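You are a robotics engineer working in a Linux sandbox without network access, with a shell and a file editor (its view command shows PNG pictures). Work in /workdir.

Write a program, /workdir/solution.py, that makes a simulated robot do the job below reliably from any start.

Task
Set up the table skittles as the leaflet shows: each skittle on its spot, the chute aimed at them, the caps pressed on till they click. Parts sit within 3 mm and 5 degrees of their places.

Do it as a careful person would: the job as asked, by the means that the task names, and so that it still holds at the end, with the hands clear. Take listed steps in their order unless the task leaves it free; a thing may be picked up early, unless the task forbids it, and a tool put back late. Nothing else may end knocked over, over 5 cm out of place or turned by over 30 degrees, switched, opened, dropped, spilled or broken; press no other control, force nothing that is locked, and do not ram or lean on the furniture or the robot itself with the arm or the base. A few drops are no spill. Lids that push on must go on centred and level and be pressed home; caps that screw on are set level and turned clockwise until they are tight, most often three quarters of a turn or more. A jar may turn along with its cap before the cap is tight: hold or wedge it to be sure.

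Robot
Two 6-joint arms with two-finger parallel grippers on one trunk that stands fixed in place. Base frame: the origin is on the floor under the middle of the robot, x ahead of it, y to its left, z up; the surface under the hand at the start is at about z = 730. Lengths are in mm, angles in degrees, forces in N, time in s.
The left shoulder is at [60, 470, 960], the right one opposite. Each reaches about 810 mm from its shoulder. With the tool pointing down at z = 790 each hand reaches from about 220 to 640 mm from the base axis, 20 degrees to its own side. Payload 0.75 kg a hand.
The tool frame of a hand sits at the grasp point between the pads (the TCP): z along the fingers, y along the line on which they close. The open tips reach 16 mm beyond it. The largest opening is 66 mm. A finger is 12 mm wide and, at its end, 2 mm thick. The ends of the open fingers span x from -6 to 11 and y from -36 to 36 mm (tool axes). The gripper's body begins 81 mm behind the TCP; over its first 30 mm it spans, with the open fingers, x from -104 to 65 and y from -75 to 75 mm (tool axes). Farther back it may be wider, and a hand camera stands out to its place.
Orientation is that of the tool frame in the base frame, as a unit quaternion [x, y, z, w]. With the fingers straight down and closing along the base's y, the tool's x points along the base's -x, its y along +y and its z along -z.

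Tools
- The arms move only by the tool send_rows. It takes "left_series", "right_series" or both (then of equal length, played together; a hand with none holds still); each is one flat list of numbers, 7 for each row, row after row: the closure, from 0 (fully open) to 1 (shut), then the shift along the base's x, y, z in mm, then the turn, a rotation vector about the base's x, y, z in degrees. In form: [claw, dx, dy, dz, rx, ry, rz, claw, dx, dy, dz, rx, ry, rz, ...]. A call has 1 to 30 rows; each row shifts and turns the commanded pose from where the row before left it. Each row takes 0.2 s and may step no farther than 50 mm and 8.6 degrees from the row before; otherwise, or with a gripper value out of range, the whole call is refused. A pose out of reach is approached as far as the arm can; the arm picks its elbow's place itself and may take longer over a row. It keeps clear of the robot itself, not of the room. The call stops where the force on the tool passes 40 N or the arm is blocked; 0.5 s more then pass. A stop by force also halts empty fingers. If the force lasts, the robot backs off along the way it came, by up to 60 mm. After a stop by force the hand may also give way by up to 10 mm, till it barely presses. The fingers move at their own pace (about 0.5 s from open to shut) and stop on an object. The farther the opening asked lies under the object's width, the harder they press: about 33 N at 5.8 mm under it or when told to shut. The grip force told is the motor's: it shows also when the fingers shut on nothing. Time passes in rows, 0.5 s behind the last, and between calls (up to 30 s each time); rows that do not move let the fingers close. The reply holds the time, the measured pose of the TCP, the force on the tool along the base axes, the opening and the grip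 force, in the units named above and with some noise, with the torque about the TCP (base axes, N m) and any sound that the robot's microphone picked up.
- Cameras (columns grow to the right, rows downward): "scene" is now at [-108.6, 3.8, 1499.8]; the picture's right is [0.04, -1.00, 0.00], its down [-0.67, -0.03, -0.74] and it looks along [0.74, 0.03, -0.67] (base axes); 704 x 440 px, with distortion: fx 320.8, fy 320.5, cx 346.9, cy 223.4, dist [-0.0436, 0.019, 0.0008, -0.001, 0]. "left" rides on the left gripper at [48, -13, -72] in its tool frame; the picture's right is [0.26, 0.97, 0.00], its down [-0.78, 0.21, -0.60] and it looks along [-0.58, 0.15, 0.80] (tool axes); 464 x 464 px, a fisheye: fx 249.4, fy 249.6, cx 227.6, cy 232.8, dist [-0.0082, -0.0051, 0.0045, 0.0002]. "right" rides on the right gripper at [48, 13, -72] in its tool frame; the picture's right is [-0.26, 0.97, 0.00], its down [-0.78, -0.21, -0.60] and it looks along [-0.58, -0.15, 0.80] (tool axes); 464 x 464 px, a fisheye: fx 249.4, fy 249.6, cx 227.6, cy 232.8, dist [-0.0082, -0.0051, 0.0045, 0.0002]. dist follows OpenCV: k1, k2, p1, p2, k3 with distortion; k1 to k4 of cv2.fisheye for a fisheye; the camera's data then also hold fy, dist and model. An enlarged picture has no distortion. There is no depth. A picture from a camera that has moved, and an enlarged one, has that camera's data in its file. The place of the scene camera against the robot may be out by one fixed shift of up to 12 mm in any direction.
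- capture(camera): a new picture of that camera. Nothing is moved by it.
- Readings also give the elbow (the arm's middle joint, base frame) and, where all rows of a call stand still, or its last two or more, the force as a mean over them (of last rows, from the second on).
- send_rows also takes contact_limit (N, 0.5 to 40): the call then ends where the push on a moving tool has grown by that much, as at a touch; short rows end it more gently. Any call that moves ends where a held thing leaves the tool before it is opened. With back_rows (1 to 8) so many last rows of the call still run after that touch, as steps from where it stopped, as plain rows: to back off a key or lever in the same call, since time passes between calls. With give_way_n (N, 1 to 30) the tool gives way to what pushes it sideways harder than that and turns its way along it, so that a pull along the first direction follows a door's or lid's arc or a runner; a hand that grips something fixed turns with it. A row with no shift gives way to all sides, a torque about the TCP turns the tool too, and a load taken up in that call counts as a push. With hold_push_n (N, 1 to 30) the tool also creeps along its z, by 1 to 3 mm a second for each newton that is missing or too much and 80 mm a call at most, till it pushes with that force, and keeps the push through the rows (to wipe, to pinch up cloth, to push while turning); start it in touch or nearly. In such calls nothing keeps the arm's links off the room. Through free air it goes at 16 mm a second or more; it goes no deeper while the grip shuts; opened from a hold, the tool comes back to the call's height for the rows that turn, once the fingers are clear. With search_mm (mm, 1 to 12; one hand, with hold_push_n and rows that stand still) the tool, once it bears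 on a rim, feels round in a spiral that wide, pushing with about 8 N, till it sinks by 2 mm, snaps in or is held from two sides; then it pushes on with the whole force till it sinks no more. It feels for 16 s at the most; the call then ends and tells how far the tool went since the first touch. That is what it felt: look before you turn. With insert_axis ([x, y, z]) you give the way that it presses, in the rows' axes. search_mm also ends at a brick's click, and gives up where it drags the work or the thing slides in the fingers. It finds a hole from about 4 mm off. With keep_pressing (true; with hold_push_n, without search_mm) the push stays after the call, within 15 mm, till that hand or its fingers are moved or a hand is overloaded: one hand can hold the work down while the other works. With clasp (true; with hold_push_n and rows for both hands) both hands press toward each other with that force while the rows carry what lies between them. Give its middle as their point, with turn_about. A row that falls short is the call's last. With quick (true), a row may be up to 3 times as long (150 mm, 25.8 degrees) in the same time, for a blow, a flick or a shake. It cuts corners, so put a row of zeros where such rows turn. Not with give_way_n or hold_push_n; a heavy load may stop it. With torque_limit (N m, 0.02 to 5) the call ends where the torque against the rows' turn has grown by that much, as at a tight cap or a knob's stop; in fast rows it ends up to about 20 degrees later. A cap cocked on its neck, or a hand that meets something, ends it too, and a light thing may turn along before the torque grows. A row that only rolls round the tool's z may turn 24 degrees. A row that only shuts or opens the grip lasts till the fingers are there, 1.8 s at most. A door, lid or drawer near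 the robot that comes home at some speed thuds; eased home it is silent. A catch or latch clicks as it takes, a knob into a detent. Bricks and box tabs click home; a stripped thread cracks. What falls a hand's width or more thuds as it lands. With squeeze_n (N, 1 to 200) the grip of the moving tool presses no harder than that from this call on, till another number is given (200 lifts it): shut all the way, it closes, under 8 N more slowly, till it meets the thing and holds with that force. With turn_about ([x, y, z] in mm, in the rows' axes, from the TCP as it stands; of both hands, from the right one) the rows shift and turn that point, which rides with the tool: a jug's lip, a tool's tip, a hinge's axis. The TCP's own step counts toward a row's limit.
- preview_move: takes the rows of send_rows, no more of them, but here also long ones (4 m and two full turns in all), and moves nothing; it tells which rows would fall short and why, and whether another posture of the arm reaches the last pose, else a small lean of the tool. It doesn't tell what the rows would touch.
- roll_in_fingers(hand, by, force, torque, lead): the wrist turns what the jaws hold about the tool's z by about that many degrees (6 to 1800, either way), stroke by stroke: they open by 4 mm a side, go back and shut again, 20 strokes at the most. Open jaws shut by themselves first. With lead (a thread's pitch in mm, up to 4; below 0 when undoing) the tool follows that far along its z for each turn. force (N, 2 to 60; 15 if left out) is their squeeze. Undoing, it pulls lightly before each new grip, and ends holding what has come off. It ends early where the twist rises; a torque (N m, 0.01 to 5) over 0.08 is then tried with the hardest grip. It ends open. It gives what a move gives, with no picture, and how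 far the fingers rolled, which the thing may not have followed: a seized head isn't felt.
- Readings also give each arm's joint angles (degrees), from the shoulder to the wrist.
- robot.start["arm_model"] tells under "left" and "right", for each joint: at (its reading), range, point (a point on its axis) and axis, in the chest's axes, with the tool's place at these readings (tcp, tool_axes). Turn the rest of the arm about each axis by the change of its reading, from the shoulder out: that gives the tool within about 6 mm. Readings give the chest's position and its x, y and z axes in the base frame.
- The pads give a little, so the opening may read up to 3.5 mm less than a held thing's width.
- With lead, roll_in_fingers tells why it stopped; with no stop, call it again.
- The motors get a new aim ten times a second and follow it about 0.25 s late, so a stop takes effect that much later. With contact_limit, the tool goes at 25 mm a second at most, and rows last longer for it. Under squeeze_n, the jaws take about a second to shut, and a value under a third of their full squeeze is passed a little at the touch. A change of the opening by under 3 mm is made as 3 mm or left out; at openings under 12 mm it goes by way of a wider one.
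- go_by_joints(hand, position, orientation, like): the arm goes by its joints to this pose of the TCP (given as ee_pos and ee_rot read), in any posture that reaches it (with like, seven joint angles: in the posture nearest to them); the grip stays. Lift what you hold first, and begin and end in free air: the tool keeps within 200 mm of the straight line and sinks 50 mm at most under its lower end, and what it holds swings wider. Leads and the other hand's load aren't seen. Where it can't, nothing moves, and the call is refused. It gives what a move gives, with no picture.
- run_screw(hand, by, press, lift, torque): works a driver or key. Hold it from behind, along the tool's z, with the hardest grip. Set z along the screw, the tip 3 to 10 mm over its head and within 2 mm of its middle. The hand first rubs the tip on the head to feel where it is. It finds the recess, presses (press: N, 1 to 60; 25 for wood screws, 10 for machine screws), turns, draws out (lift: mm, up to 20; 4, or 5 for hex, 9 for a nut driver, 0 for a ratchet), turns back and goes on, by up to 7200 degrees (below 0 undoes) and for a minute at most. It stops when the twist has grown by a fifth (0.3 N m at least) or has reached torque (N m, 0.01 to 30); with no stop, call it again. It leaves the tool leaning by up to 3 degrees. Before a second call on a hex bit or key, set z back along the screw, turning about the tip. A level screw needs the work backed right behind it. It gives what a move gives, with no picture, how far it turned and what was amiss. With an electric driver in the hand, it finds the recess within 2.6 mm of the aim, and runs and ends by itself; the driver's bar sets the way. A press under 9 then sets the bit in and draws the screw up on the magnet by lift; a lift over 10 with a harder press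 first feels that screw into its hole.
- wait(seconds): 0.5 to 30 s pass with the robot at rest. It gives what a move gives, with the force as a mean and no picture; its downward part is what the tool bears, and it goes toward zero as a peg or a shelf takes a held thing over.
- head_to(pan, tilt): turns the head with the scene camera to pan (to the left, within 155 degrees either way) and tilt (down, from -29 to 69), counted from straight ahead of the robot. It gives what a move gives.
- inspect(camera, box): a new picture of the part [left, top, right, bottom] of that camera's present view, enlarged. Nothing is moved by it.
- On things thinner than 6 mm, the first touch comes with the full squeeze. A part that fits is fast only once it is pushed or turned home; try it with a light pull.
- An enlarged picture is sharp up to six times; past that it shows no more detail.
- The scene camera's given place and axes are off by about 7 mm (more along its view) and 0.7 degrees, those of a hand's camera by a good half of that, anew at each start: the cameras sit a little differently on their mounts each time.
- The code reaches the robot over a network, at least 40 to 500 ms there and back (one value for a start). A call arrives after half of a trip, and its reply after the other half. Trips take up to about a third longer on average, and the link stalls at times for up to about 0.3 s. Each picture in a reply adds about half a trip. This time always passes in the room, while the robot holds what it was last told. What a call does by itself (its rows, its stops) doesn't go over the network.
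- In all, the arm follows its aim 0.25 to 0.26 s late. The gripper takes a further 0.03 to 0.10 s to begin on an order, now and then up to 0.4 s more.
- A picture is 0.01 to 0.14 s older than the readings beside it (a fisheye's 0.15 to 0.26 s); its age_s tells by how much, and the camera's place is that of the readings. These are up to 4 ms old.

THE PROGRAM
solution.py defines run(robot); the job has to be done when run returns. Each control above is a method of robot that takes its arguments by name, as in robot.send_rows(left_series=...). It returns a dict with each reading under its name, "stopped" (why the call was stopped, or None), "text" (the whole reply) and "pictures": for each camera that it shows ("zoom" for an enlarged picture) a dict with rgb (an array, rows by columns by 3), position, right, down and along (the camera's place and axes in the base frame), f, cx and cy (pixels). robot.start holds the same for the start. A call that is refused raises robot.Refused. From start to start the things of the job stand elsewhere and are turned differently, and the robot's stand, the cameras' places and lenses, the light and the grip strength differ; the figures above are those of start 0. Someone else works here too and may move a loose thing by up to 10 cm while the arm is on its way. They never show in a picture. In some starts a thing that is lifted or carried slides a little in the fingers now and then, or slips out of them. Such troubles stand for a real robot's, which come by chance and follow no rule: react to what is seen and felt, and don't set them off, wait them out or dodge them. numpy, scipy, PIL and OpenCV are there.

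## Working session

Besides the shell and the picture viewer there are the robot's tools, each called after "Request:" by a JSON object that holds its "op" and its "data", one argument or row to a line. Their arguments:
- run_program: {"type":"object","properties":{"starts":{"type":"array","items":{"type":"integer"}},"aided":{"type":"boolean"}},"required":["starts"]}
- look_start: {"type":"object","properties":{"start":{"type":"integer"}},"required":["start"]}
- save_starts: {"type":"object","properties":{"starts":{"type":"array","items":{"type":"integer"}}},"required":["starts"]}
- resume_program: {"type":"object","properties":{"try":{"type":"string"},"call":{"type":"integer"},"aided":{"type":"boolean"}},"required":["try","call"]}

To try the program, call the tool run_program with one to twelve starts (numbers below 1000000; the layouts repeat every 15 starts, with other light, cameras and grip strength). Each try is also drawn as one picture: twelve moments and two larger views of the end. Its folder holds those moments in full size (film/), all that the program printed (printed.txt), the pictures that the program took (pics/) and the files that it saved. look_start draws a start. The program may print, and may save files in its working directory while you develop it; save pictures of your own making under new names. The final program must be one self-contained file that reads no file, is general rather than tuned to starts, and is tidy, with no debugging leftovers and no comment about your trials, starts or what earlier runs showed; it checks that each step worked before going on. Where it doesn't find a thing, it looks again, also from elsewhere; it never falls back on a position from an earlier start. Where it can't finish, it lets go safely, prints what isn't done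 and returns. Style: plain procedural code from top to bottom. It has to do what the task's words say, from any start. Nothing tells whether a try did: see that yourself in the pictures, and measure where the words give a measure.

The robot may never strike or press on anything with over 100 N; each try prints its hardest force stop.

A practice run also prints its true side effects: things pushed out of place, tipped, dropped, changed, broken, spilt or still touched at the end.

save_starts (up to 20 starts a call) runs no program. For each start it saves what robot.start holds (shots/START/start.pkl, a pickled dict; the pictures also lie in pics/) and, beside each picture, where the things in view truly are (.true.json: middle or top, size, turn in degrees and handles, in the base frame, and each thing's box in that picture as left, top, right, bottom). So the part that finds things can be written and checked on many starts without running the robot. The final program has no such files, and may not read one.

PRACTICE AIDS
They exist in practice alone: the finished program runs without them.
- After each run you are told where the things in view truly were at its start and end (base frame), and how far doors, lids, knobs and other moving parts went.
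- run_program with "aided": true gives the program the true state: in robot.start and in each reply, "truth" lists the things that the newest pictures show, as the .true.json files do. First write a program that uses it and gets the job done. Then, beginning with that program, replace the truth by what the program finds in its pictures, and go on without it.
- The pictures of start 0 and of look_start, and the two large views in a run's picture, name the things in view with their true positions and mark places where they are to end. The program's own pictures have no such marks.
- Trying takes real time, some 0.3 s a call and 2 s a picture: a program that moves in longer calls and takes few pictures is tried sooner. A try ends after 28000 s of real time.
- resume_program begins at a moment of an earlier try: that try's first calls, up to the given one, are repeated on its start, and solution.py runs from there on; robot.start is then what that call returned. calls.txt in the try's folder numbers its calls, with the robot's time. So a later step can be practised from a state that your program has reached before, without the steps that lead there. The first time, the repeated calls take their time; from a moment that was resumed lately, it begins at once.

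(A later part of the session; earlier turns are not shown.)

```bash
cd /workdir && cat src/p1* src/p2*
```

```text
"""Sets up the table skittles in the leaflet's order: rails, caps, chute, back board, skittles, balls.

Every part is found by fitting a model of its edges to the pictures. The hand cameras steer each grip
and each placing; a part that one hand cannot take all the way is set down and taken up again.
Lengths are in mm, angles in radians, poses are 4 x 4 matrices.
"""
import cv2
import numpy as np
from scipy.ndimage import maximum_filter1d, minimum_filter1d
from scipy.optimize import least_squares
from scipy.spatial import ConvexHull
from scipy.spatial.transform import Rotation

TABLE = 730.0
DEG = np.pi / 180
UP = np.array([0.0, 0.0, 1.0])
DOWN = np.diag([-1.0, 1.0, -1.0])
SIDE = {'left': 1, 'right': -1}


class Trouble(Exception):
    """A step did not work."""


# ---------------------------------------------------------------- poses

def norm(v):
    return np.linalg.norm(v, axis=-1)


def unit(v):
    return v / np.maximum(norm(v), 1e-9)[..., None]


def rot(axis, angle):
    """Rotation matrices about the x, y or z axis (0, 1, 2)."""
    angle = np.asarray(angle, float)
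    i, j = (axis + 1) % 3, (axis + 2) % 3
    R = np.zeros(angle.shape + (3, 3))
    R[..., axis, axis] = 1
    R[..., i, i] = R[..., j, j] = np.cos(angle)
    R[..., j, i] = np.sin(angle)
    R[..., i, j] = -np.sin(angle)
    return R


def frame(p=(0, 0, 0), R=np.eye(3)):
    p = np.asarray(p, float)
    T = np.zeros(np.broadcast_shapes(p.shape[:-1], R.shape[:-2]) + (4, 4))
    T[..., :3, :3], T[..., :3, 3], T[..., 3, 3] = R, p, 1
    return T


def inv(T):
    R = np.swapaxes(T[..., :3, :3], -1, -2)
    return frame(-(R @ T[..., :3, 3:])[..., 0], R)


def put(T, points):
    return np.asarray(points, float) @ np.swapaxes(T[..., :3, :3], -1, -2) + (
        T[..., None, :3, 3] if T.ndim > 2 else T[:3, 3])


def twist(d):
    """The pose of a shift and a rotation vector."""
    return frame(d[:3], Rotation.from_rotvec(d[3:]).as_matrix())


def untwist(T):
    return np.r_[T[:3, 3], Rotation.from_matrix(T[:3, :3]).as_rotvec()]


def shifted(T, d):
    return frame(d) @ T


def heading(T):
    return np.arctan2(T[1, 0], T[0, 0])


def lean(T):
    return np.arccos(np.clip(T[..., 2, 2], -1, 1))


def spread(sigmas, at=np.eye(4)):
    """Covariance of a twist whose independent parts (mm and degrees) act in the frame `at`."""
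    R, p = at[:3, :3], at[:3, 3]
    A = np.block([[R, np.cross(p, R.T).T], [np.zeros((3, 3)), R]])
    return (A * (np.asarray(sigmas) * [1, 1, 1, DEG, DEG, DEG]) ** 2) @ A.T


def lattice(*axes):
    return np.stack(np.meshgrid(*axes, indexing='ij'), -1).reshape(-1, len(axes))
# ---------------------------------------------------------------- shapes

# Bounds of log(red / green), log(blue / green) and brightness, and how far gloss may shift the first two from close by.
COLOURS = {
    'any': (-9, 9, -9, 9, -99, 999, 0),
    'table': (-0.6, 0.03, 0.0, 0.7, -99, 999, 0),
    'wood': (0.08, 0.62, -0.85, -0.2, 25, 999, 0.08),
    'pale': (0.06, 0.42, -0.68, -0.19, 30, 999, 0),
    'brown': (0.3, 1.0, -0.8, -0.03, 12, 999, 0.13),
    'red': (0.62, 9, -0.55, 0.45, 20, 999, 0.22),
    'green': (-9, -0.25, -0.9, -0.03, 15, 999, 0.17),
    'white': (-0.12, 0.18, -0.3, 0.1, 55, 999, 0.13),
    'cream': (-0.12, 0.18, -0.3, 0.1, 45, 999, 0.35),
    'brass': (-0.1, 0.75, -9, -0.3, 10, 999, 0),
    'gold': (-0.3, 1.0, -9, -0.63, 10, 999, 0),
    'sheen': (-0.5, 1.5, -9, 0.0, -99, 999, 0),
    'dull': (-9, 9, -0.7, 9, -99, 999, 0),
    'ink': (0.08, 0.9, -0.85, -0.1, 10, 235, 0),
    'finger': (-0.2, 0.4, -0.55, 0.3, -99, 150, 0),
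}
COLOUR = {name: i for i, name in enumerate(COLOURS)}
BOUNDS = np.array(list(COLOURS.values()), np.float32)


def new_shape(colour):
    """Convex solids with their corners, and edge samples.

    A sample is a point, its tangent, its outward direction, the normals of the two faces that meet there,
    the colours inside and outside, and whether it also shows when both faces are seen.
    """
    return {'colour': COLOUR[colour], 'solids': [], 'corners': [], 'edges': np.zeros((0, 18)), 'cones': []}


def add_edges(shape, P, tangent, out, n1, n2, inside, outside='any', crease=False):
    columns = [np.broadcast_to(c, P.shape) for c in (P, tangent, out, n1, n2)]
    marks = np.tile([COLOUR[inside], COLOUR[outside], crease], (len(P), 1))
    shape['edges'] = np.vstack([shape['edges'], np.hstack(columns + [marks])])


def along(a, b, step):
    n = max(2, round(norm(b - a) / step))
    return a + (np.arange(n)[:, None] + 0.5) / n * (b - a)


def ring(n):
    angle = (np.arange(n) + 0.5) * 2 * np.pi / n
    return np.c_[np.cos(angle), np.sin(angle), np.zeros(n)]


def box(x0, x1, y0, y1, z0, z1):
    return np.array([(x, y, z) for x in (x0, x1) for y in (y0, y1) for z in (z0, z1)], float)


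def add_solid(shape, corners):
    planes = ConvexHull(corners).equations
    shape['solids'].append(planes[np.unique(planes.round(4) + 0.0, axis=0, return_index=True)[1]])
    shape['corners'].append(corners)


def add_block(shape, corners, colour, step, crease=True):
    add_solid(shape, corners)
    hull = ConvexHull(corners)
    for i, others in enumerate(hull.neighbors):
        for j in others[others > i]:
            n1, n2 = hull.equations[i, :3], hull.equations[j, :3]
            if n1 @ n2 < 0.95:
                a, b = corners[np.intersect1d(hull.simplices[i], hull.simplices[j])]
                add_edges(shape, along(a, b, step), unit(b - a), unit(n1 + n2), n1, n2, colour, crease=crease)


def add_turned(shape, foot, profile, colours, step, splits=(), count=20):
    """A body of revolution from (radius, height) pairs; it is convex between the splits."""
    profile = np.array(profile, float)
    closed = np.vstack([(0, profile[0, 1]), profile, (0, profile[-1, 1])])
    normals = unit(np.diff(closed, axis=0)[:, ::-1] * [1, -1])
    radial = ring(count)
    for i, (r, z) in enumerate(profile):
        if i not in splits:
            n1, n2 = [radial * n[0] + UP * n[1] for n in normals[i:i + 2]]
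            add_edges(shape, foot + r * radial + z * UP, np.cross(UP, radial), unit(n1 + n2), n1, n2, *colours)
    for i in range(len(profile) - 1):
        if norm(profile[i + 1] - profile[i]) > 0.9 * step:
            for r, z in along(profile[i], profile[i + 1], step):
                shape['cones'].append((*foot, r, z, *normals[i + 1], *map(COLOUR.get, colours)))
    ends = [0, *splits, len(profile) - 1]
    for a, b in zip(ends, ends[1:]):
        add_solid(shape, np.vstack([foot + r * ring(10) + z * UP for r, z in profile[a:b + 1]]))


def add_disc(shape, middle, radius, inside, outside, count=12):
    radial = ring(count)
    add_edges(shape, middle + radius * radial, np.cross(UP, radial), radial, UP, UP, inside, outside, True)


def add_line(shape, a, b, out, inside, outside):
    a, b = np.array(a, float), np.array(b, float)
    add_edges(shape, along(a, b, 7), unit(b - a), out, UP, UP, inside, outside, True)


def finish(shape):
    """Drops the samples that lie on seams between solids, and notes the shape's extent."""
    edges = shape['edges']
    keep = np.ones(len(edges), bool)
    for planes in shape['solids']:
        for normal in (edges[:, 9:12], edges[:, 12:15]):
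            keep &= ((edges[:, :3] + 0.3 * normal) @ planes[:, :3].T + planes[:, 3]).max(1) > 0.05
    points = np.vstack(shape['corners'])
    shape['edges'], shape['cones'] = edges[keep], np.array(shape['cones']).reshape(-1, 9)
    shape['low'], shape['high'] = points.min(0), points.max(0)
    shape['middle'] = (shape['low'] + shape['high']) / 2
    shape['radius'] = norm(points - shape['middle']).max()
    return shape


DECK = TABLE + 18
SPOTS = [np.array([115.6 + (i + j) * 28.3, (i - j) * 28.3, 0]) for i in (0, 1, -1) for j in (0, 1, -1)]
RAIL_PINS = [np.array([x, y, 0]) for y in (84.0, -84.0) for x in (20.5, 200.5)]
BACK_PINS = [np.array([205.6, y, 0]) for y in (50.0, -50.0)]
CHUTE_PIN = np.array([-165.3, 0, 0])
CHUTE_HOLE = np.array([-54.7, 0, 0])
RINGS = [np.array([-70.3, y, 0]) for y in (62.0, -62.0)]


def add_diamond(shape, middle):
    for spot in SPOTS:
        add_disc(shape, spot - SPOTS[0] + middle, 9.15, 'red' if spot is SPOTS[0] else 'white', 'green')
    for a in (-1, 1):
        for b in (-1, 1):
            add_line(shape, middle + (72 * a, 0, 0), middle + (0, 72 * b, 0), unit(np.array([a, b, 0])), 'green', 'wood')


def diamond_shape():
    shape = new_shape('red')
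    add_diamond(shape, np.zeros(3))
    add_solid(shape, box(-50, 50, -50, 50, -0.1, 0))
    return finish(shape)


def board_shape():
    shape = new_shape('wood')
    add_block(shape, box(-219.6, 219.6, -94.3, 94.3, -15, 0), 'wood', 7, False)
    add_diamond(shape, SPOTS[0])
    for a in (-1, 1):
        add_line(shape, (-14.4 + 1.2 * a, -84, 0), (-14.4 + 1.2 * a, 84, 0), np.array([a, 0, 0]), 'ink', 'wood')
    for middle in RINGS:
        add_turned(shape, middle, [(12, 0), (12, 4.5)], ('brass', 'any'), 9)
    for pins, top in ((RAIL_PINS, 39.8), ([*BACK_PINS, CHUTE_PIN], 29.5)):
        for pin in pins:
            add_turned(shape, pin, [(3.8, 0), (3.8, top - 1.5), (2.3, top)], ('brass', 'any'), 5, count=10)
    return finish(shape)


def bar_shape(half, height, hole, colour):
    shape = new_shape(colour)
    add_block(shape, box(-half, half, -9, 9, 0, height), colour, 5)
    for x in (-hole, hole):
        add_disc(shape, np.array([x, 0, height]), 4.75, 'any', colour)
    return finish(shape)


def chute_shape():
    shape = new_shape('red')
    side = [(-70.5, 0), (-70.5, 55.8), (-39.2, 55.8), (70.5, 1.3), (70.5, 0)]
    add_block(shape, np.array([(x, y, z) for x, z in side for y in (-19, 19)]), 'red', 5)
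    lip = [(-39.2, 55.8), (-38.8, 63.3), (70.5, 9.1), (70.5, 1.3)]
    for a in (-1, 1):
        add_block(shape, np.array([(x, a * y, z) for x, z in lip for y in (13.3, 19)]), 'red', 5)
    add_disc(shape, CHUTE_HOLE + 55.8 * UP, 4.75, 'any', 'red')
    return finish(shape)


def round_shape(profile, colour, step, splits=(), edge=None):
    shape = new_shape(colour)
    add_turned(shape, np.zeros(3), profile, edge or (colour, 'any'), step, splits, 24)
    return finish(shape)


def fingers_shape(opening):
    shape = new_shape('finger')
    end = np.vstack([box(-1.2, 8.7, -0.1, 1.6, 16, 16)[::2], box(-21.3, 19.8, 5.5, 25.2, -39, -39)[::2]])
    for a in (-1, 1):
        add_block(shape, (end + [0, opening / 2, 0]) * [1, a, 1], 'finger', 1.5, False)
        add_solid(shape, (box(-27, 27, 5, 27, -81, -39) + [0, opening / 2, 0]) * [1, a, 1])
    shape['edges'] = shape['edges'][shape['edges'][:, 2] > -25]
    return finish(shape)


def hand_points(opening):
    """Points on the gripper's skin, in the tool frame."""
    points = []
    for s in np.r_[0:0.5:0.06, 0.5:1.01:0.125]:
        xs = np.linspace(-1.2 - 20 * s, 8.7 + 11 * s, 3 + int(4 * s))
        ys = opening / 2 + np.array([5.5 * s, 1.6 + 23.6 * s])
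        points.append(lattice(xs, np.r_[ys, -ys], [16 - 55 * s]))
    for *ends, step in ((-27, 27, opening / 2 + 5, opening / 2 + 27, -81, -45, 10), (-32, 26, 0, 75, -100, -81, 9.5),
                        (-104, -60, 0, 23, -128, -86, 9), (-60, -32, 0, 14, -130, -100, 14), (38, 66, 0, 27, -88, -62, 9),
                        (-38, 45, 0, 32, -160, -100, 16), (-45, 45, 0, 45, -245, -160, 23)):
        low, high = np.array(ends[::2]), np.array(ends[1::2])
        block = lattice(*[np.linspace(a, b, 2 + int((b - a) / step)) for a, b in zip(low, high)])
        block = block[(block[:, 0] == low[0]) | (block[:, 0] == high[0]) | (block[:, 1] == high[1]) | (block[:, 2] == high[2])]
        points += [block, block[block[:, 1] > 0] * [1, -1, 1]]
    return np.vstack(points)


STEEP = np.array([-50, -45, -41, -37, -32, -25, -17, -8, 0, 8, 17, 25, 32, 37, 41, 45, 50]) * DEG
BOTH = (0, np.pi)
FLAT = np.outer([-1, 1], [37, 41, 45, 50, 55, 65, 78, 90, 102, 114, 125, 135, 143]).ravel() * DEG


def grips(points, depth, pitches=STEEP, flips=(0,), rolls=(0,)):
    """Tool poses in a part's frame that close along its y on points (x, z), `depth` mm behind the finger tips."""
    return np.array([frame((x, 0, z), rot(2, flip) @ rot(1, pitch) @ DOWN @ rot(2, roll)) @ frame((-PAD, 0, depth - 16))
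                     for x, z in points for flip in flips for pitch in pitches for roll in rolls])


def new_jaws(width, play, holds):
    opening = min(width + play, 66)
    return {'width': width, 'opening': opening, 'hand': hand_points(opening), 'grips': holds}


def jaws_for(kind, hold):
    """The fingers close either along a part's y or, if it lies on its side, along its z."""
    return KINDS[kind]['jaws'][int(abs(hold[2, 1]) > 0.9)]


def new_kind(shape, count, turns, jaws, rests, marks, balance=0.0):
    """A kind of part: its symmetries about z, the grips on it, how it can rest, and the points that must meet."""
    poses = []
    for R in [np.eye(3), *rests]:
        middle = R @ shape['middle']
        poses.append(frame((-middle[0], -middle[1], -(np.vstack(shape['corners']) @ R[2]).min()), R))
    return {'shape': shape, 'count': count, 'jaws': jaws, 'grips': np.vstack([pair['grips'] for pair in jaws]),
            'round': turns > 2, 'turns': frame(R=rot(2, np.arange(turns) * 2 * np.pi / turns)),
            'rests': poses, 'marks': np.array(marks, float), 'balance': balance}


def bar_kind(half, height, hole, colour, count, points):
    """A bar that has fallen on its side is righted by way of standing on its end."""
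    sideways = frame(height / 2 * UP, ON_SIDE.T) @ grips([(x * hole, 2) for x in (-1, -0.6, 0, 0.6, 1)], 5, flips=BOTH)
    return new_kind(bar_shape(half, height, hole, colour), count, 2,
                    [new_jaws(18, 20, grips(points, 8)), new_jaws(height, 18, sideways)],
                    [ON_SIDE, ON_END], [(-hole, 0, 0), (hole, 0, 0)])


def chute_kind():
    holds = grips([(-56, 42), (-40, 42), (-25, 40), (-8, 33), (10, 25), (28, 17), (0, 14)], 8, flips=BOTH)
    sideways = np.vstack([frame(27.9 * UP, R) @ grips([(-54, 13), (-59, 13)], 4, flips=BOTH) for R in (ON_SIDE, ON_SIDE.T)])
    return new_kind(chute_shape(), 1, 1, [new_jaws(38, 20, holds), new_jaws(56, 10, sideways)],
                    [ON_SIDE, ON_SIDE.T, ON_END], [CHUTE_HOLE, (0, 0, 0)], -22.0)


def skittle_kind(colour, count):
    profile = [(8.35, 0), (11, 21), (10.75, 24.5), (5.3, 50.3), (7.55, 61), (7.4, 66.2), (3.1, 72)]
    holds = np.vstack([grips([(0, 63)], 8), grips([(0, 23)], 5, STEEP[4:-4]), grips([(0, 23)], 4, FLAT)])
    return new_kind(round_shape(profile, colour, 2.5, (3,)), count, 24, [new_jaws(18, 16, holds)],
                    [rot(1, 94.7 * DEG)], [(0, 0, 0)])


def cap_kind():
    shape = round_shape([(8, 0), (7.9, 14.9), (4.5, 18.5)], 'gold', 1.5, edge=('sheen', 'dull'))
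    holds = np.vstack([grips([(0, 9.5)], 5), grips([(0, 9)], 3, FLAT)])
    endways = frame(9.25 * UP, ON_SIDE.T) @ grips([(0, 0)], 3, [0], BOTH)
    return new_kind(shape, 4, 24, [new_jaws(16, 16, holds), new_jaws(18.5, 12, endways)], [rot(1, np.pi / 2)], [(0, 0, 0)])


def ball_kind():
    profile = [(14 * np.sin(a), 14 - 14 * np.cos(a)) for a in np.linspace(0.15, np.pi - 0.15, 15)]
    holds = grips([(0, 14)], 5, rolls=np.arange(-36, 37, 12) * DEG)
    return new_kind(round_shape(profile, 'white', 2.5, edge=('cream', 'any')), 2, 24, [new_jaws(28, 16, holds)], [], [(0, 0, 14)])


def new_slot(step, kind, place, entry=0.0, yaw=0.0):
    """Where a part belongs on the board. It meets its pins `entry` mm above there."""
    return {'step': step, 'kind': kind, 'T': frame(place, rot(2, yaw)), 'entry': entry}


PAD = 3.7
BOARD, DIAMOND = board_shape(), diamond_shape()
ON_SIDE, ON_END = rot(0, np.pi / 2), rot(1, -np.pi / 2)
KINDS = {
    'rail': bar_kind(106, 30, 90, 'brown', 2, [(x, z) for x in range(-90, 91, 18) for z in (20, 24)]),
    'back board': bar_kind(73, 50, 50, 'green', 1, [(x, 38) for x in range(-60, 61, 15)]),
    'chute': chute_kind(),
    'red skittle': skittle_kind('red', 1),
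    'pale skittle': skittle_kind('pale', 8),
    'ball': ball_kind(),
    'cap': cap_kind(),
}
SLOTS = [
    *[new_slot(2, 'rail', (a + b) / 2, 40) for a, b in (RAIL_PINS[:2], RAIL_PINS[2:])],
    *[new_slot(3, 'cap', pin + 30 * UP, 10) for pin in RAIL_PINS],
    new_slot(4, 'chute', CHUTE_PIN - CHUTE_HOLE, 30),
    new_slot(4, 'back board', np.mean(BACK_PINS, 0), 30, np.pi / 2),
    *[new_slot(5, 'red skittle' if spot is SPOTS[0] else 'pale skittle', spot) for spot in SPOTS],
    *[new_slot(6, 'ball', middle + 2.4 * UP) for middle in RINGS],
]
```

```bash
cd /workdir && cat src/p3* src/p4*
```

```text
# ---------------------------------------------------------------- pictures

GLARE = 246


def view_of(picture, gains=1.0):
    axes = np.array([picture['right'], picture['down'], picture['along']]).T
    view = {key: picture.get(key) for key in ('f', 'cx', 'cy', 'dist', 'model')}
    view['fy'] = picture.get('fy', picture['f'])
    view['T'] = frame(picture['position'], Rotation.from_matrix(axes).as_matrix())
    rgb = cv2.GaussianBlur(picture['rgb'].astype(np.float32), (0, 0), 0.6)
    view['rgb'] = np.where(rgb > GLARE, rgb, np.minimum(rgb * np.float32(gains), GLARE))
    return view


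def balance(greys, tint):
    """The gains that undo a camera's colour cast, from samples of the robot's grey and the tint that this should have."""
    logs = np.log(greys + 6)
    return np.exp(np.clip(tint - np.median(logs - logs[:, 1:2], 0), -0.2, 0.2))


def pixels(view, points):
    """Where points given in the camera's frame show in the picture."""
    x, y, z = points[..., 0], points[..., 1], points[..., 2]
    k = view['dist']
    if view['model'] == 'fisheye':
        r = np.hypot(x, y) + 1e-9
        t = np.arctan2(r, z)
        t2 = t * t
        scale = t * (1 + t2 * (k[0] + t2 * (k[1] + t2 * (k[2] + t2 * k[3])))) / r
    else:
        scale = 1 / np.maximum(z, 1e-3)
        if view['model'] == 'radial':
            r2 = np.minimum((x * x + y * y) * scale ** 2, 4)
            scale = scale * (1 + r2 * (k[0] + r2 * (k[1] + r2 * k[4])))
    return np.stack([x * scale * view['f'] + view['cx'], y * scale * view['fy'] + view['cy']], -1)


def in_view(view, points, margin=5):
    uv = pixels(view, points)
    size = np.array(view['rgb'].shape[1::-1])
    inside = ((uv > margin) & (uv < size - 1 - margin)).all(-1)
    return inside & (norm(uv - size / 2) < 0.56 * size[0]) if view['model'] == 'fisheye' else inside


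def sample(image, uv):
    flat = uv.reshape(-1, 2).astype(np.float32)
    grid = np.vstack([flat, np.zeros((1024 - len(flat) % 1024, 2), np.float32)]).reshape(-1, 1024, 2)
    values = cv2.remap(image, grid, None, cv2.INTER_LINEAR)
    return values.reshape((-1,) + image.shape[2:])[:len(flat)].reshape(uv.shape[:-1] + image.shape[2:])


def likeness(rgb, colour, near=False):
    """From 0 to 1, how well colours fit a class. Where glare cuts off red or green, they may truly be stronger."""
    logs, glare = np.log(rgb + 6), np.float32(0.25) * (rgb > GLARE)
    bounds = BOUNDS[np.asarray(colour, int)]
    red, blue, bright = logs[..., 0] - logs[..., 1], logs[..., 2] - logs[..., 1], rgb.max(-1)
    fit, gloss = 1.0, near * bounds[..., 6]
    for i, (most, least, softness) in enumerate(((red + gloss + glare[..., 0], red - gloss, 0.1),
                                                 (blue + gloss, blue - gloss - glare[..., 1], 0.1), (bright, bright, 16))):
        fit = np.minimum(fit, 0.5 + np.minimum(most - bounds[..., 2 * i], bounds[..., 2 * i + 1] - least) / softness)
    return np.maximum(fit, 0)


def blocked(points, bodies, margin):
    """Which sight lines to points pass through bodies, a list of (shape, pose), all in the camera's frame."""
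    hit = np.zeros(len(points), bool)
    rays = unit(points)
    for shape, T in bodies:
        middle = put(T, shape['middle'])
        near = np.flatnonzero(~hit & (norm(np.cross(rays, middle)) < shape['radius'] + margin + 1))
        if len(near):
            eye, way = inv(T)[:3, 3], points[near] @ T[:3, :3]
            for planes in shape['solids']:
                rate = way @ planes[:, :3].T + 1e-12
                t = (margin - planes[:, 3] - planes[:, :3] @ eye) / rate
                hit[near] |= np.where(rate < 0, t, 0).max(1) < np.minimum(np.where(rate > 0, t, 1).min(1), 1)
    return hit


def outline(shape, T):
    """The edge samples that a camera sees of a shape at T: point, tangent, outward direction and two colours."""
    eye = inv(T)[:3, 3]
    edges, cones = shape['edges'], shape['cones']
    to_eye = unit(eye - edges[:, :3])
    first, second = (edges[:, 9:12] * to_eye).sum(1), (edges[:, 12:15] * to_eye).sum(1)
    shows = (np.maximum(first, second) > 0.03) & ((np.minimum(first, second) < 0.02) | (edges[:, 17] > 0))
    parts = [edges[shows][:, [*range(9), 15, 16]]]
    d = eye - cones[:, :3]
    r, z, outward, upward = cones[:, 3:7].T
    cosine = (r - upward * (d[:, 2] - z) / np.maximum(outward, 1e-6)) / (norm(d[:, :2]) + 1e-9)
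    for sign in (-1, 1):
        angle = np.arctan2(d[:, 1], d[:, 0]) + sign * np.arccos(np.clip(cosine, -1, 1))
        radial = np.c_[np.cos(angle), np.sin(angle), 0 * angle]
        P = cones[:, :3] + radial * r[:, None] + UP * z[:, None]
        tangent = UP * outward[:, None] - radial * upward[:, None]
        normal = radial * outward[:, None] + UP * upward[:, None]
        parts.append(np.c_[P, tangent, normal, cones[:, 7:]][abs(cosine) < 0.98])
    E = np.vstack(parts)
    lifted = put(T, E[:, :3] + 0.2 * E[:, 6:9]) * 0.997
    return E[~blocked(lifted, [(shape, T)], 0)]


def across(E, T):
    """For edge samples, the points in the camera's frame and the outward directions across the sight lines."""
    P = put(T, E[:, :3])
    normal = unit(np.cross(P, E[:, 3:6] @ T[:3, :3].T))
    return P, normal * np.where((normal * (E[:, 6:9] @ T[:3, :3].T)).sum(1) < 0, -1, 1)[:, None]


def contrast(a, b):
    return norm(a - b) / (a.max(-1) + b.max(-1) + 30)


def edge_steps(view, E, P, normal, span):
    """The three likeliest colour steps across each edge sample: offsets (pixels) and weights."""
    ray = unit(P)
    s = np.arange(-span - 4, span + 5)
    sideways = np.cross(normal, ray)[:, None, None] * np.array([-1.2, 0, 1.2])[:, None, None]
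    lines = ray[:, None, None] + (normal[:, None, None] * s[:, None] + sideways) / view['f']
    rgb = sample(view['rgb'], pixels(view, lines)).mean(1)
    slope = norm(rgb[:, 2:] - rgb[:, :-2])[:, 2:-2]
    before, at, after = slope[:, :-2], slope[:, 1:-1], slope[:, 2:]
    inside, outside = rgb[:, 2:-6], rgb[:, 6:-2]
    strength = np.clip(at / (inside.max(-1) + outside.max(-1) + 30) * 12 - 0.25, 0, 1)
    weight = (at >= before) * (at > after) * strength * in_view(view, lines[:, 1, 4:-4], 3)
    near = view['model'] == 'fisheye'
    for colours, wanted in ((rgb[:, 2 - near:-6], E[:, 9:10]), (rgb[:, 6:near - 2], E[:, 10:11])):
        like = likeness(colours, wanted, near)
        weight = weight * np.maximum(like[:, near:], like[:, :weight.shape[1]])
    offset = s[4:-4] + np.clip((after - before) / (2 * (2 * at - before - after) + 1e-6), -0.5, 0.5)
    best = np.argsort(-weight * np.exp(-0.5 * (offset / span) ** 2), 1)[:, :3]
    return np.take_along_axis(offset, best, 1), np.take_along_axis(weight, best, 1)


def track(view, shape, T0, prior, others, reach):
    """Fits a shape to a view, in the camera's frame, from the pose T0 with the covariance `prior`.

    Edges are sought up to `reach` mm away. Gives the pose, the part of the outline that is in sight, the share
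    of that which was found, and what the picture tells of the pose as an information matrix.
    """
    T, firmness = T0.copy(), np.linalg.inv(prior)
    widest = max(reach * view['f'] / norm(put(T, shape['middle'])), 3)
    for span in [*np.geomspace(widest, 3, 2 + int(np.log2(widest / 3))).round(), 3]:
        E = outline(shape, T)
        P, normal = across(E, T)
        seen = in_view(view, P) & ~blocked(P - 2.5 * unit(P), others, 0.7)
        if seen.sum() < 6:
            return {'T': T0, 'sight': 0.0, 'share': 0.0, 'count': 0.0, 'info': np.zeros((6, 6))}
        X, normal = E[seen, :3], normal[seen]
        offset, weight = edge_steps(view, E[seen], P[seen], normal, int(span))
        for sigma in span * np.array([0.6, 0.4, 0.28]):
            P = put(T, X)
            gain = view['f'] / norm(P)
            error = offset - ((normal * P).sum(1) * gain)[:, None]
            belief = weight * np.exp(-0.5 * (error / sigma) ** 2)
            total = belief.sum(1)
            residual, trust = (belief * error).sum(1) / (total + 1e-9), total / (total + 0.15)
            n = normal @ T[:3, :3]
            J = np.c_[n, np.cross(X, n)] * gain[:, None]
            weighted = J.T * (trust / sigma ** 2) * 0.2
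            info = weighted @ J
            T = T @ twist(np.linalg.solve(info + firmness, weighted @ residual - firmness @ untwist(inv(T0) @ T)))
    count = np.minimum(trust / 0.7, 1).sum()
    return {'T': T, 'sight': seen.mean(), 'share': count / len(X), 'count': count, 'info': info}


def fit(view, shape, T, sigmas, others, reach, pivot=None):
    """Like track, with all poses in the base frame. The sigmas act in its axes, about the shape's middle."""
    to_camera = inv(view['T'])
    about = inv(T) @ frame(put(T, shape['middle']) if pivot is None else pivot)
    others = [(other, to_camera @ pose) for other, pose in others]
    found = track(view, shape, to_camera @ T, spread(sigmas, about), others, reach)
    return {**found, 'T': view['T'] @ found['T']}


def sweep(view, shape, poses, width, taken=None):
    """A quick score from 0 to 1 for many like poses: do the colours change across the outline, `width` mm each way?"""
    poses = inv(view['T']) @ poses
    T = poses[len(poses) // 2]
    E = outline(shape, T)
    E = E[::1 + len(E) // 90]
    out = width * across(E, T)[1] @ T[:3, :3]
    inner, outer = (pixels(view, put(poses, E[:, :3] + a * out)) for a in (-1, 1))
    a, b = sample(view['rgb'], inner), sample(view['rgb'], outer)
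    near = view['model'] == 'fisheye'
    score = likeness(a, E[:, 9], near) * likeness(b, E[:, 10], near) * np.minimum(6 * contrast(a, b), 1)
    if taken is not None:
        score = np.where(sample(taken, inner) > 0, 0.25, score)
    return score.mean(1)


def silhouettes(view, bodies):
    mask = np.zeros(view['rgb'].shape[:2], np.uint8)
    for shape, T in bodies:
        for corners in shape['corners']:
            uv = np.clip(pixels(view, put(inv(view['T']) @ T, corners)), -3000, 3000)
            cv2.fillConvexPoly(mask, cv2.convexHull(uv.round().astype(np.int32)), 1)
    return mask


# ---------------------------------------------------------------- the arm

UPPER_ARM, FOREARM, HAND = np.array([60.0, 0, 300]), 300.0, 199.7
FLANGE = rot(1, np.pi / 2)
LIMITS = np.array([(-171, -29, 23, -171, 14, -172), (171, 69.6, 171, 171, 123, 172)]) * DEG
SLACK = np.array([0.08, 1.05, 0.3, 0.05, 0.1, 0.05]) * DEG  # the lead that overcomes each joint's friction
SAG = np.array([0, 1.1, 0.3, 0, 0, 0]) * DEG
STIFFNESS = np.array([300, 300, 400, 180, 180, 180]) * 1000.0  # N mm per radian
PARKING = {hand: frame((300, 480 * side, 1050), DOWN) for hand, side in SIDE.items()}


def shoulder(hand):
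    return np.array([60.0, 470.0 * SIDE[hand], 960.0])


def forward(hand, q):
    """The tool's pose, as the robot reads it, at the joint angles q."""
    R = rot(2, q[..., 0]) @ rot(1, q[..., 1])
    p = shoulder(hand) + R @ UPPER_ARM
    R = R @ rot(1, q[..., 2] - np.pi / 2)
    p = p + R[..., 0] * FOREARM
    R = R @ rot(0, q[..., 3]) @ rot(1, q[..., 4]) @ rot(0, q[..., 5])
    return frame(p + R[..., 0] * HAND, R @ FLANGE)


def backward(hand, T):
    """The joint angles for read poses of the tool; the arm is stretched where they are out of reach."""
    wrist = T[..., :3, 3] - T[..., :3, 2] * HAND - shoulder(hand)
    waist, out, upper = np.arctan2(wrist[..., 1], wrist[..., 0]), norm(wrist[..., :2]), norm(UPPER_ARM)
    cosine = (upper ** 2 + norm(wrist) ** 2 - FOREARM ** 2) / (2 * upper * norm(wrist))
    first = np.arctan2(out, wrist[..., 2]) - np.arccos(np.clip(cosine, -1, 1))
    second = np.arctan2(out - upper * np.sin(first), wrist[..., 2] - upper * np.cos(first))
    lift = first - np.arctan2(UPPER_ARM[0], UPPER_ARM[2])
    M = np.swapaxes(rot(2, waist) @ rot(1, second - np.pi / 2), -1, -2) @ T[..., :3, :3] @ FLANGE.T
    return np.stack([waist, lift, second - lift, np.arctan2(M[..., 1, 0], -M[..., 2, 0]),
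                     np.arccos(np.clip(M[..., 0, 0], -1, 1)), np.arctan2(M[..., 0, 1], M[..., 0, 2])], -1)


def tool_pose(arm, q):
    """Where the tool truly is at the joint readings q."""
    return arm['base'] @ forward(arm['hand'], q + arm['offsets']) @ arm['tool']


def joints_for(arm, T):
    return backward(arm['hand'], inv(arm['base']) @ T @ inv(arm['tool'])) - arm['offsets']


def leeway(arm, q):
    """How far the joints are from their nearest limit."""
    return np.minimum(q - LIMITS[0], LIMITS[1] - q - np.maximum(arm['offsets'], 0)).min(-1)


def reachable(arm, q):
    return leeway(arm, q) > 0


def read_pose(reply, hand):
    return frame(reply[hand + '_ee_pos'], Rotation.from_quat(reply[hand + '_ee_rot']).as_matrix())


def take_reading(arm, reply):
    hand = arm['hand']
    arm['q'] = backward(hand, read_pose(reply, hand))
    arm['opening'], arm['force'] = reply[hand + '_opening'], np.array(reply[hand + '_wrist_force'])


def see_fingers(view, arm):
    """The true place of a hand's camera comes from the picture that shows the open fingers best."""
    fingers, prior = fingers_shape(arm['opening']), spread((3, 3, 3, 0.4, 0.4, 0.4), arm['given'])
    for shift in lattice(*[(-5, 0, 5)] * 3):
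        found = track(view, fingers, inv(arm['given']) @ frame(shift), prior, [], 6)
        if found['share'] > arm['sure']:
            arm.update(mount=inv(found['T']), sure=found['share'])


def new_arm(start, hand):
    view = view_of(start['pictures'][hand])
    given = inv(read_pose(start, hand)) @ view['T']
    arm = {'hand': hand, 'given': given, 'mount': given, 'sure': 0.0, 'base': np.eye(4), 'offsets': np.zeros(6),
           'tool': np.eye(4), 'claw': 0.0, 'load': None, 'snapped': False}
    take_reading(arm, start)
    fingers = silhouettes(view, [(fingers_shape(arm['opening']), read_pose(start, hand))])
    arm['gains'] = balance(view['rgb'][fingers > 0], (0.06, 0, -0.07))
    see_fingers(view_of(start['pictures'][hand], arm['gains']), arm)
    return arm


def anchor(robot, arm):
    """Parks the arm by its joints, after which its aim is known."""
    hand, T = arm['hand'], PARKING[arm['hand']]
    q = backward(hand, T)
    take_reading(arm, robot.go_by_joints(hand=hand, position=T[:3, 3].tolist(), like=np.insert(q / DEG, 2, 0).tolist(),
                                         orientation=Rotation.from_matrix(T[:3, :3]).as_quat().tolist()))
    arm.update(aim=T, goal=arm['q'], way=np.zeros(6))


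def gap(A, B):
    """The shift and the turn, in base axes, from one pose to another."""
    return np.r_[B[:3, 3] - A[:3, 3], untwist(B @ inv(A))[3:]]


def play(robot, arm, aims):
    """Sends the arm's aim through these joint angles, and listens for a cap's snap."""
    hand = arm['hand']
    poses, rows = [arm['aim'], *forward(hand, np.array(aims) - SAG)], []
    for A, B in zip(poses, poses[1:]):
        step = gap(A, B) / [1, 1, 1, DEG, DEG, DEG]
        parts = int(max(norm(step[:3]) / 49, norm(step[3:]) / 8.4)) + 1
        rows += [[arm['claw'], *(step / parts)]] * parts
    for i in range(0, len(rows), 30):
        reply = robot.send_rows(**{hand + '_series': np.ravel(rows[i:i + 30]).tolist()})
        take_reading(arm, reply)
        arm['snapped'] |= any(word in line for line in reply['text'].split('\n') if line.startswith('heard')
                              for word in ('snap', 'click'))
        if reply['stopped'] or 'out of reach' in reply['text']:
            arm.update(aim=read_pose(reply, hand), goal=arm['q'], way=np.zeros(6))
            raise Trouble(f"the {hand} arm was stopped: {reply['stopped'] or 'out of reach'}")
    arm['aim'] = poses[-1]


def glide(robot, arm, path):
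    """Moves through joint angles, with each joint's aim ahead by its slack in the way that it last went."""
    aims = []
    for goal in path:
        change = goal - arm['goal']
        length = norm(forward(arm['hand'], goal)[:3, 3] - forward(arm['hand'], arm['goal'])[:3, 3])
        count = int(max(length / (15 if arm['load'] else 32), abs(change).sum() / (8 * DEG))) + 1
        for k in range(count):
            arm['way'] = np.clip(arm['way'] + change / count / (0.15 * DEG), -1, 1)
            aims.append(arm['goal'] + change * (k + 1) / count + arm['way'] * SLACK)
        arm['goal'] = goal
    play(robot, arm, aims + aims[-1:])


def bear(robot, arm, T, push):
    """Holds the tool at T, with the soft joints' aim so far ahead that it pushes with about this force."""
    q = arm['goal'] = joints_for(arm, T)
    levers = (tool_pose(arm, q + 1e-4 * np.eye(6))[:, :3, 3] - T[:3, 3]) / 1e-4
    play(robot, arm, [q + arm['way'] * SLACK + levers @ push / STIFFNESS] * 2)


def column(arm, T, height):
    """Joint angles from T straight up, in growing steps, as far as the arm reaches."""
    rises = np.array([0, 2.5, 6, 11, 18, 28, 42, 60, 80, 105, 130, 160, 190, 220])
    q = joints_for(arm, shifted(T, np.outer([*rises[rises < height - 1], height], UP)))
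    if not reachable(arm, q[0]):
        raise Trouble(f"the {arm['hand']} arm cannot reach there")
    return list(q[np.logical_and.accumulate(reachable(arm, q))])


def lower(robot, arm, T, height, approach=(), learn=0.5):
    """Comes straight down to T from this height, and learns from how far the arm falls short."""
    down = column(arm, T, height)[::-1]
    glide(robot, arm, [*approach, down[0], *down])
    miss = gap(*forward(arm['hand'], np.array([arm['goal'], arm['q']])))
    if norm(miss[:3]) > 24 or norm(miss[3:]) > 6 * DEG:
        raise Trouble(f"the {arm['hand']} arm does not follow")
    arm['aim'] = frame(arm['aim'][:3, 3] + learn * miss[:3], (twist(learn * miss) @ arm['aim'])[:3, :3])


def rise(robot, arm, height):
    glide(robot, arm, column(arm, tool_pose(arm, arm['goal']), height)[1:] or [arm['goal']])


def set_fingers(robot, arm, opening):
    arm['claw'] = 1 - opening / 66
    play(robot, arm, [backward(arm['hand'], arm['aim']) + SAG] * 2)


def look(robot, arm):
    """A view from the hand's camera, and the fingers that stand in it."""
    view = view_of(robot.capture(camera=arm['hand'])['pictures'][arm['hand']], arm['gains'])
    arm['q'] = backward(arm['hand'], view['T'] @ inv(arm['given']))
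    T = tool_pose(arm, arm['q'])
    return {**view, 'T': T @ arm['mount']}, (fingers_shape(arm['opening']), T)
```

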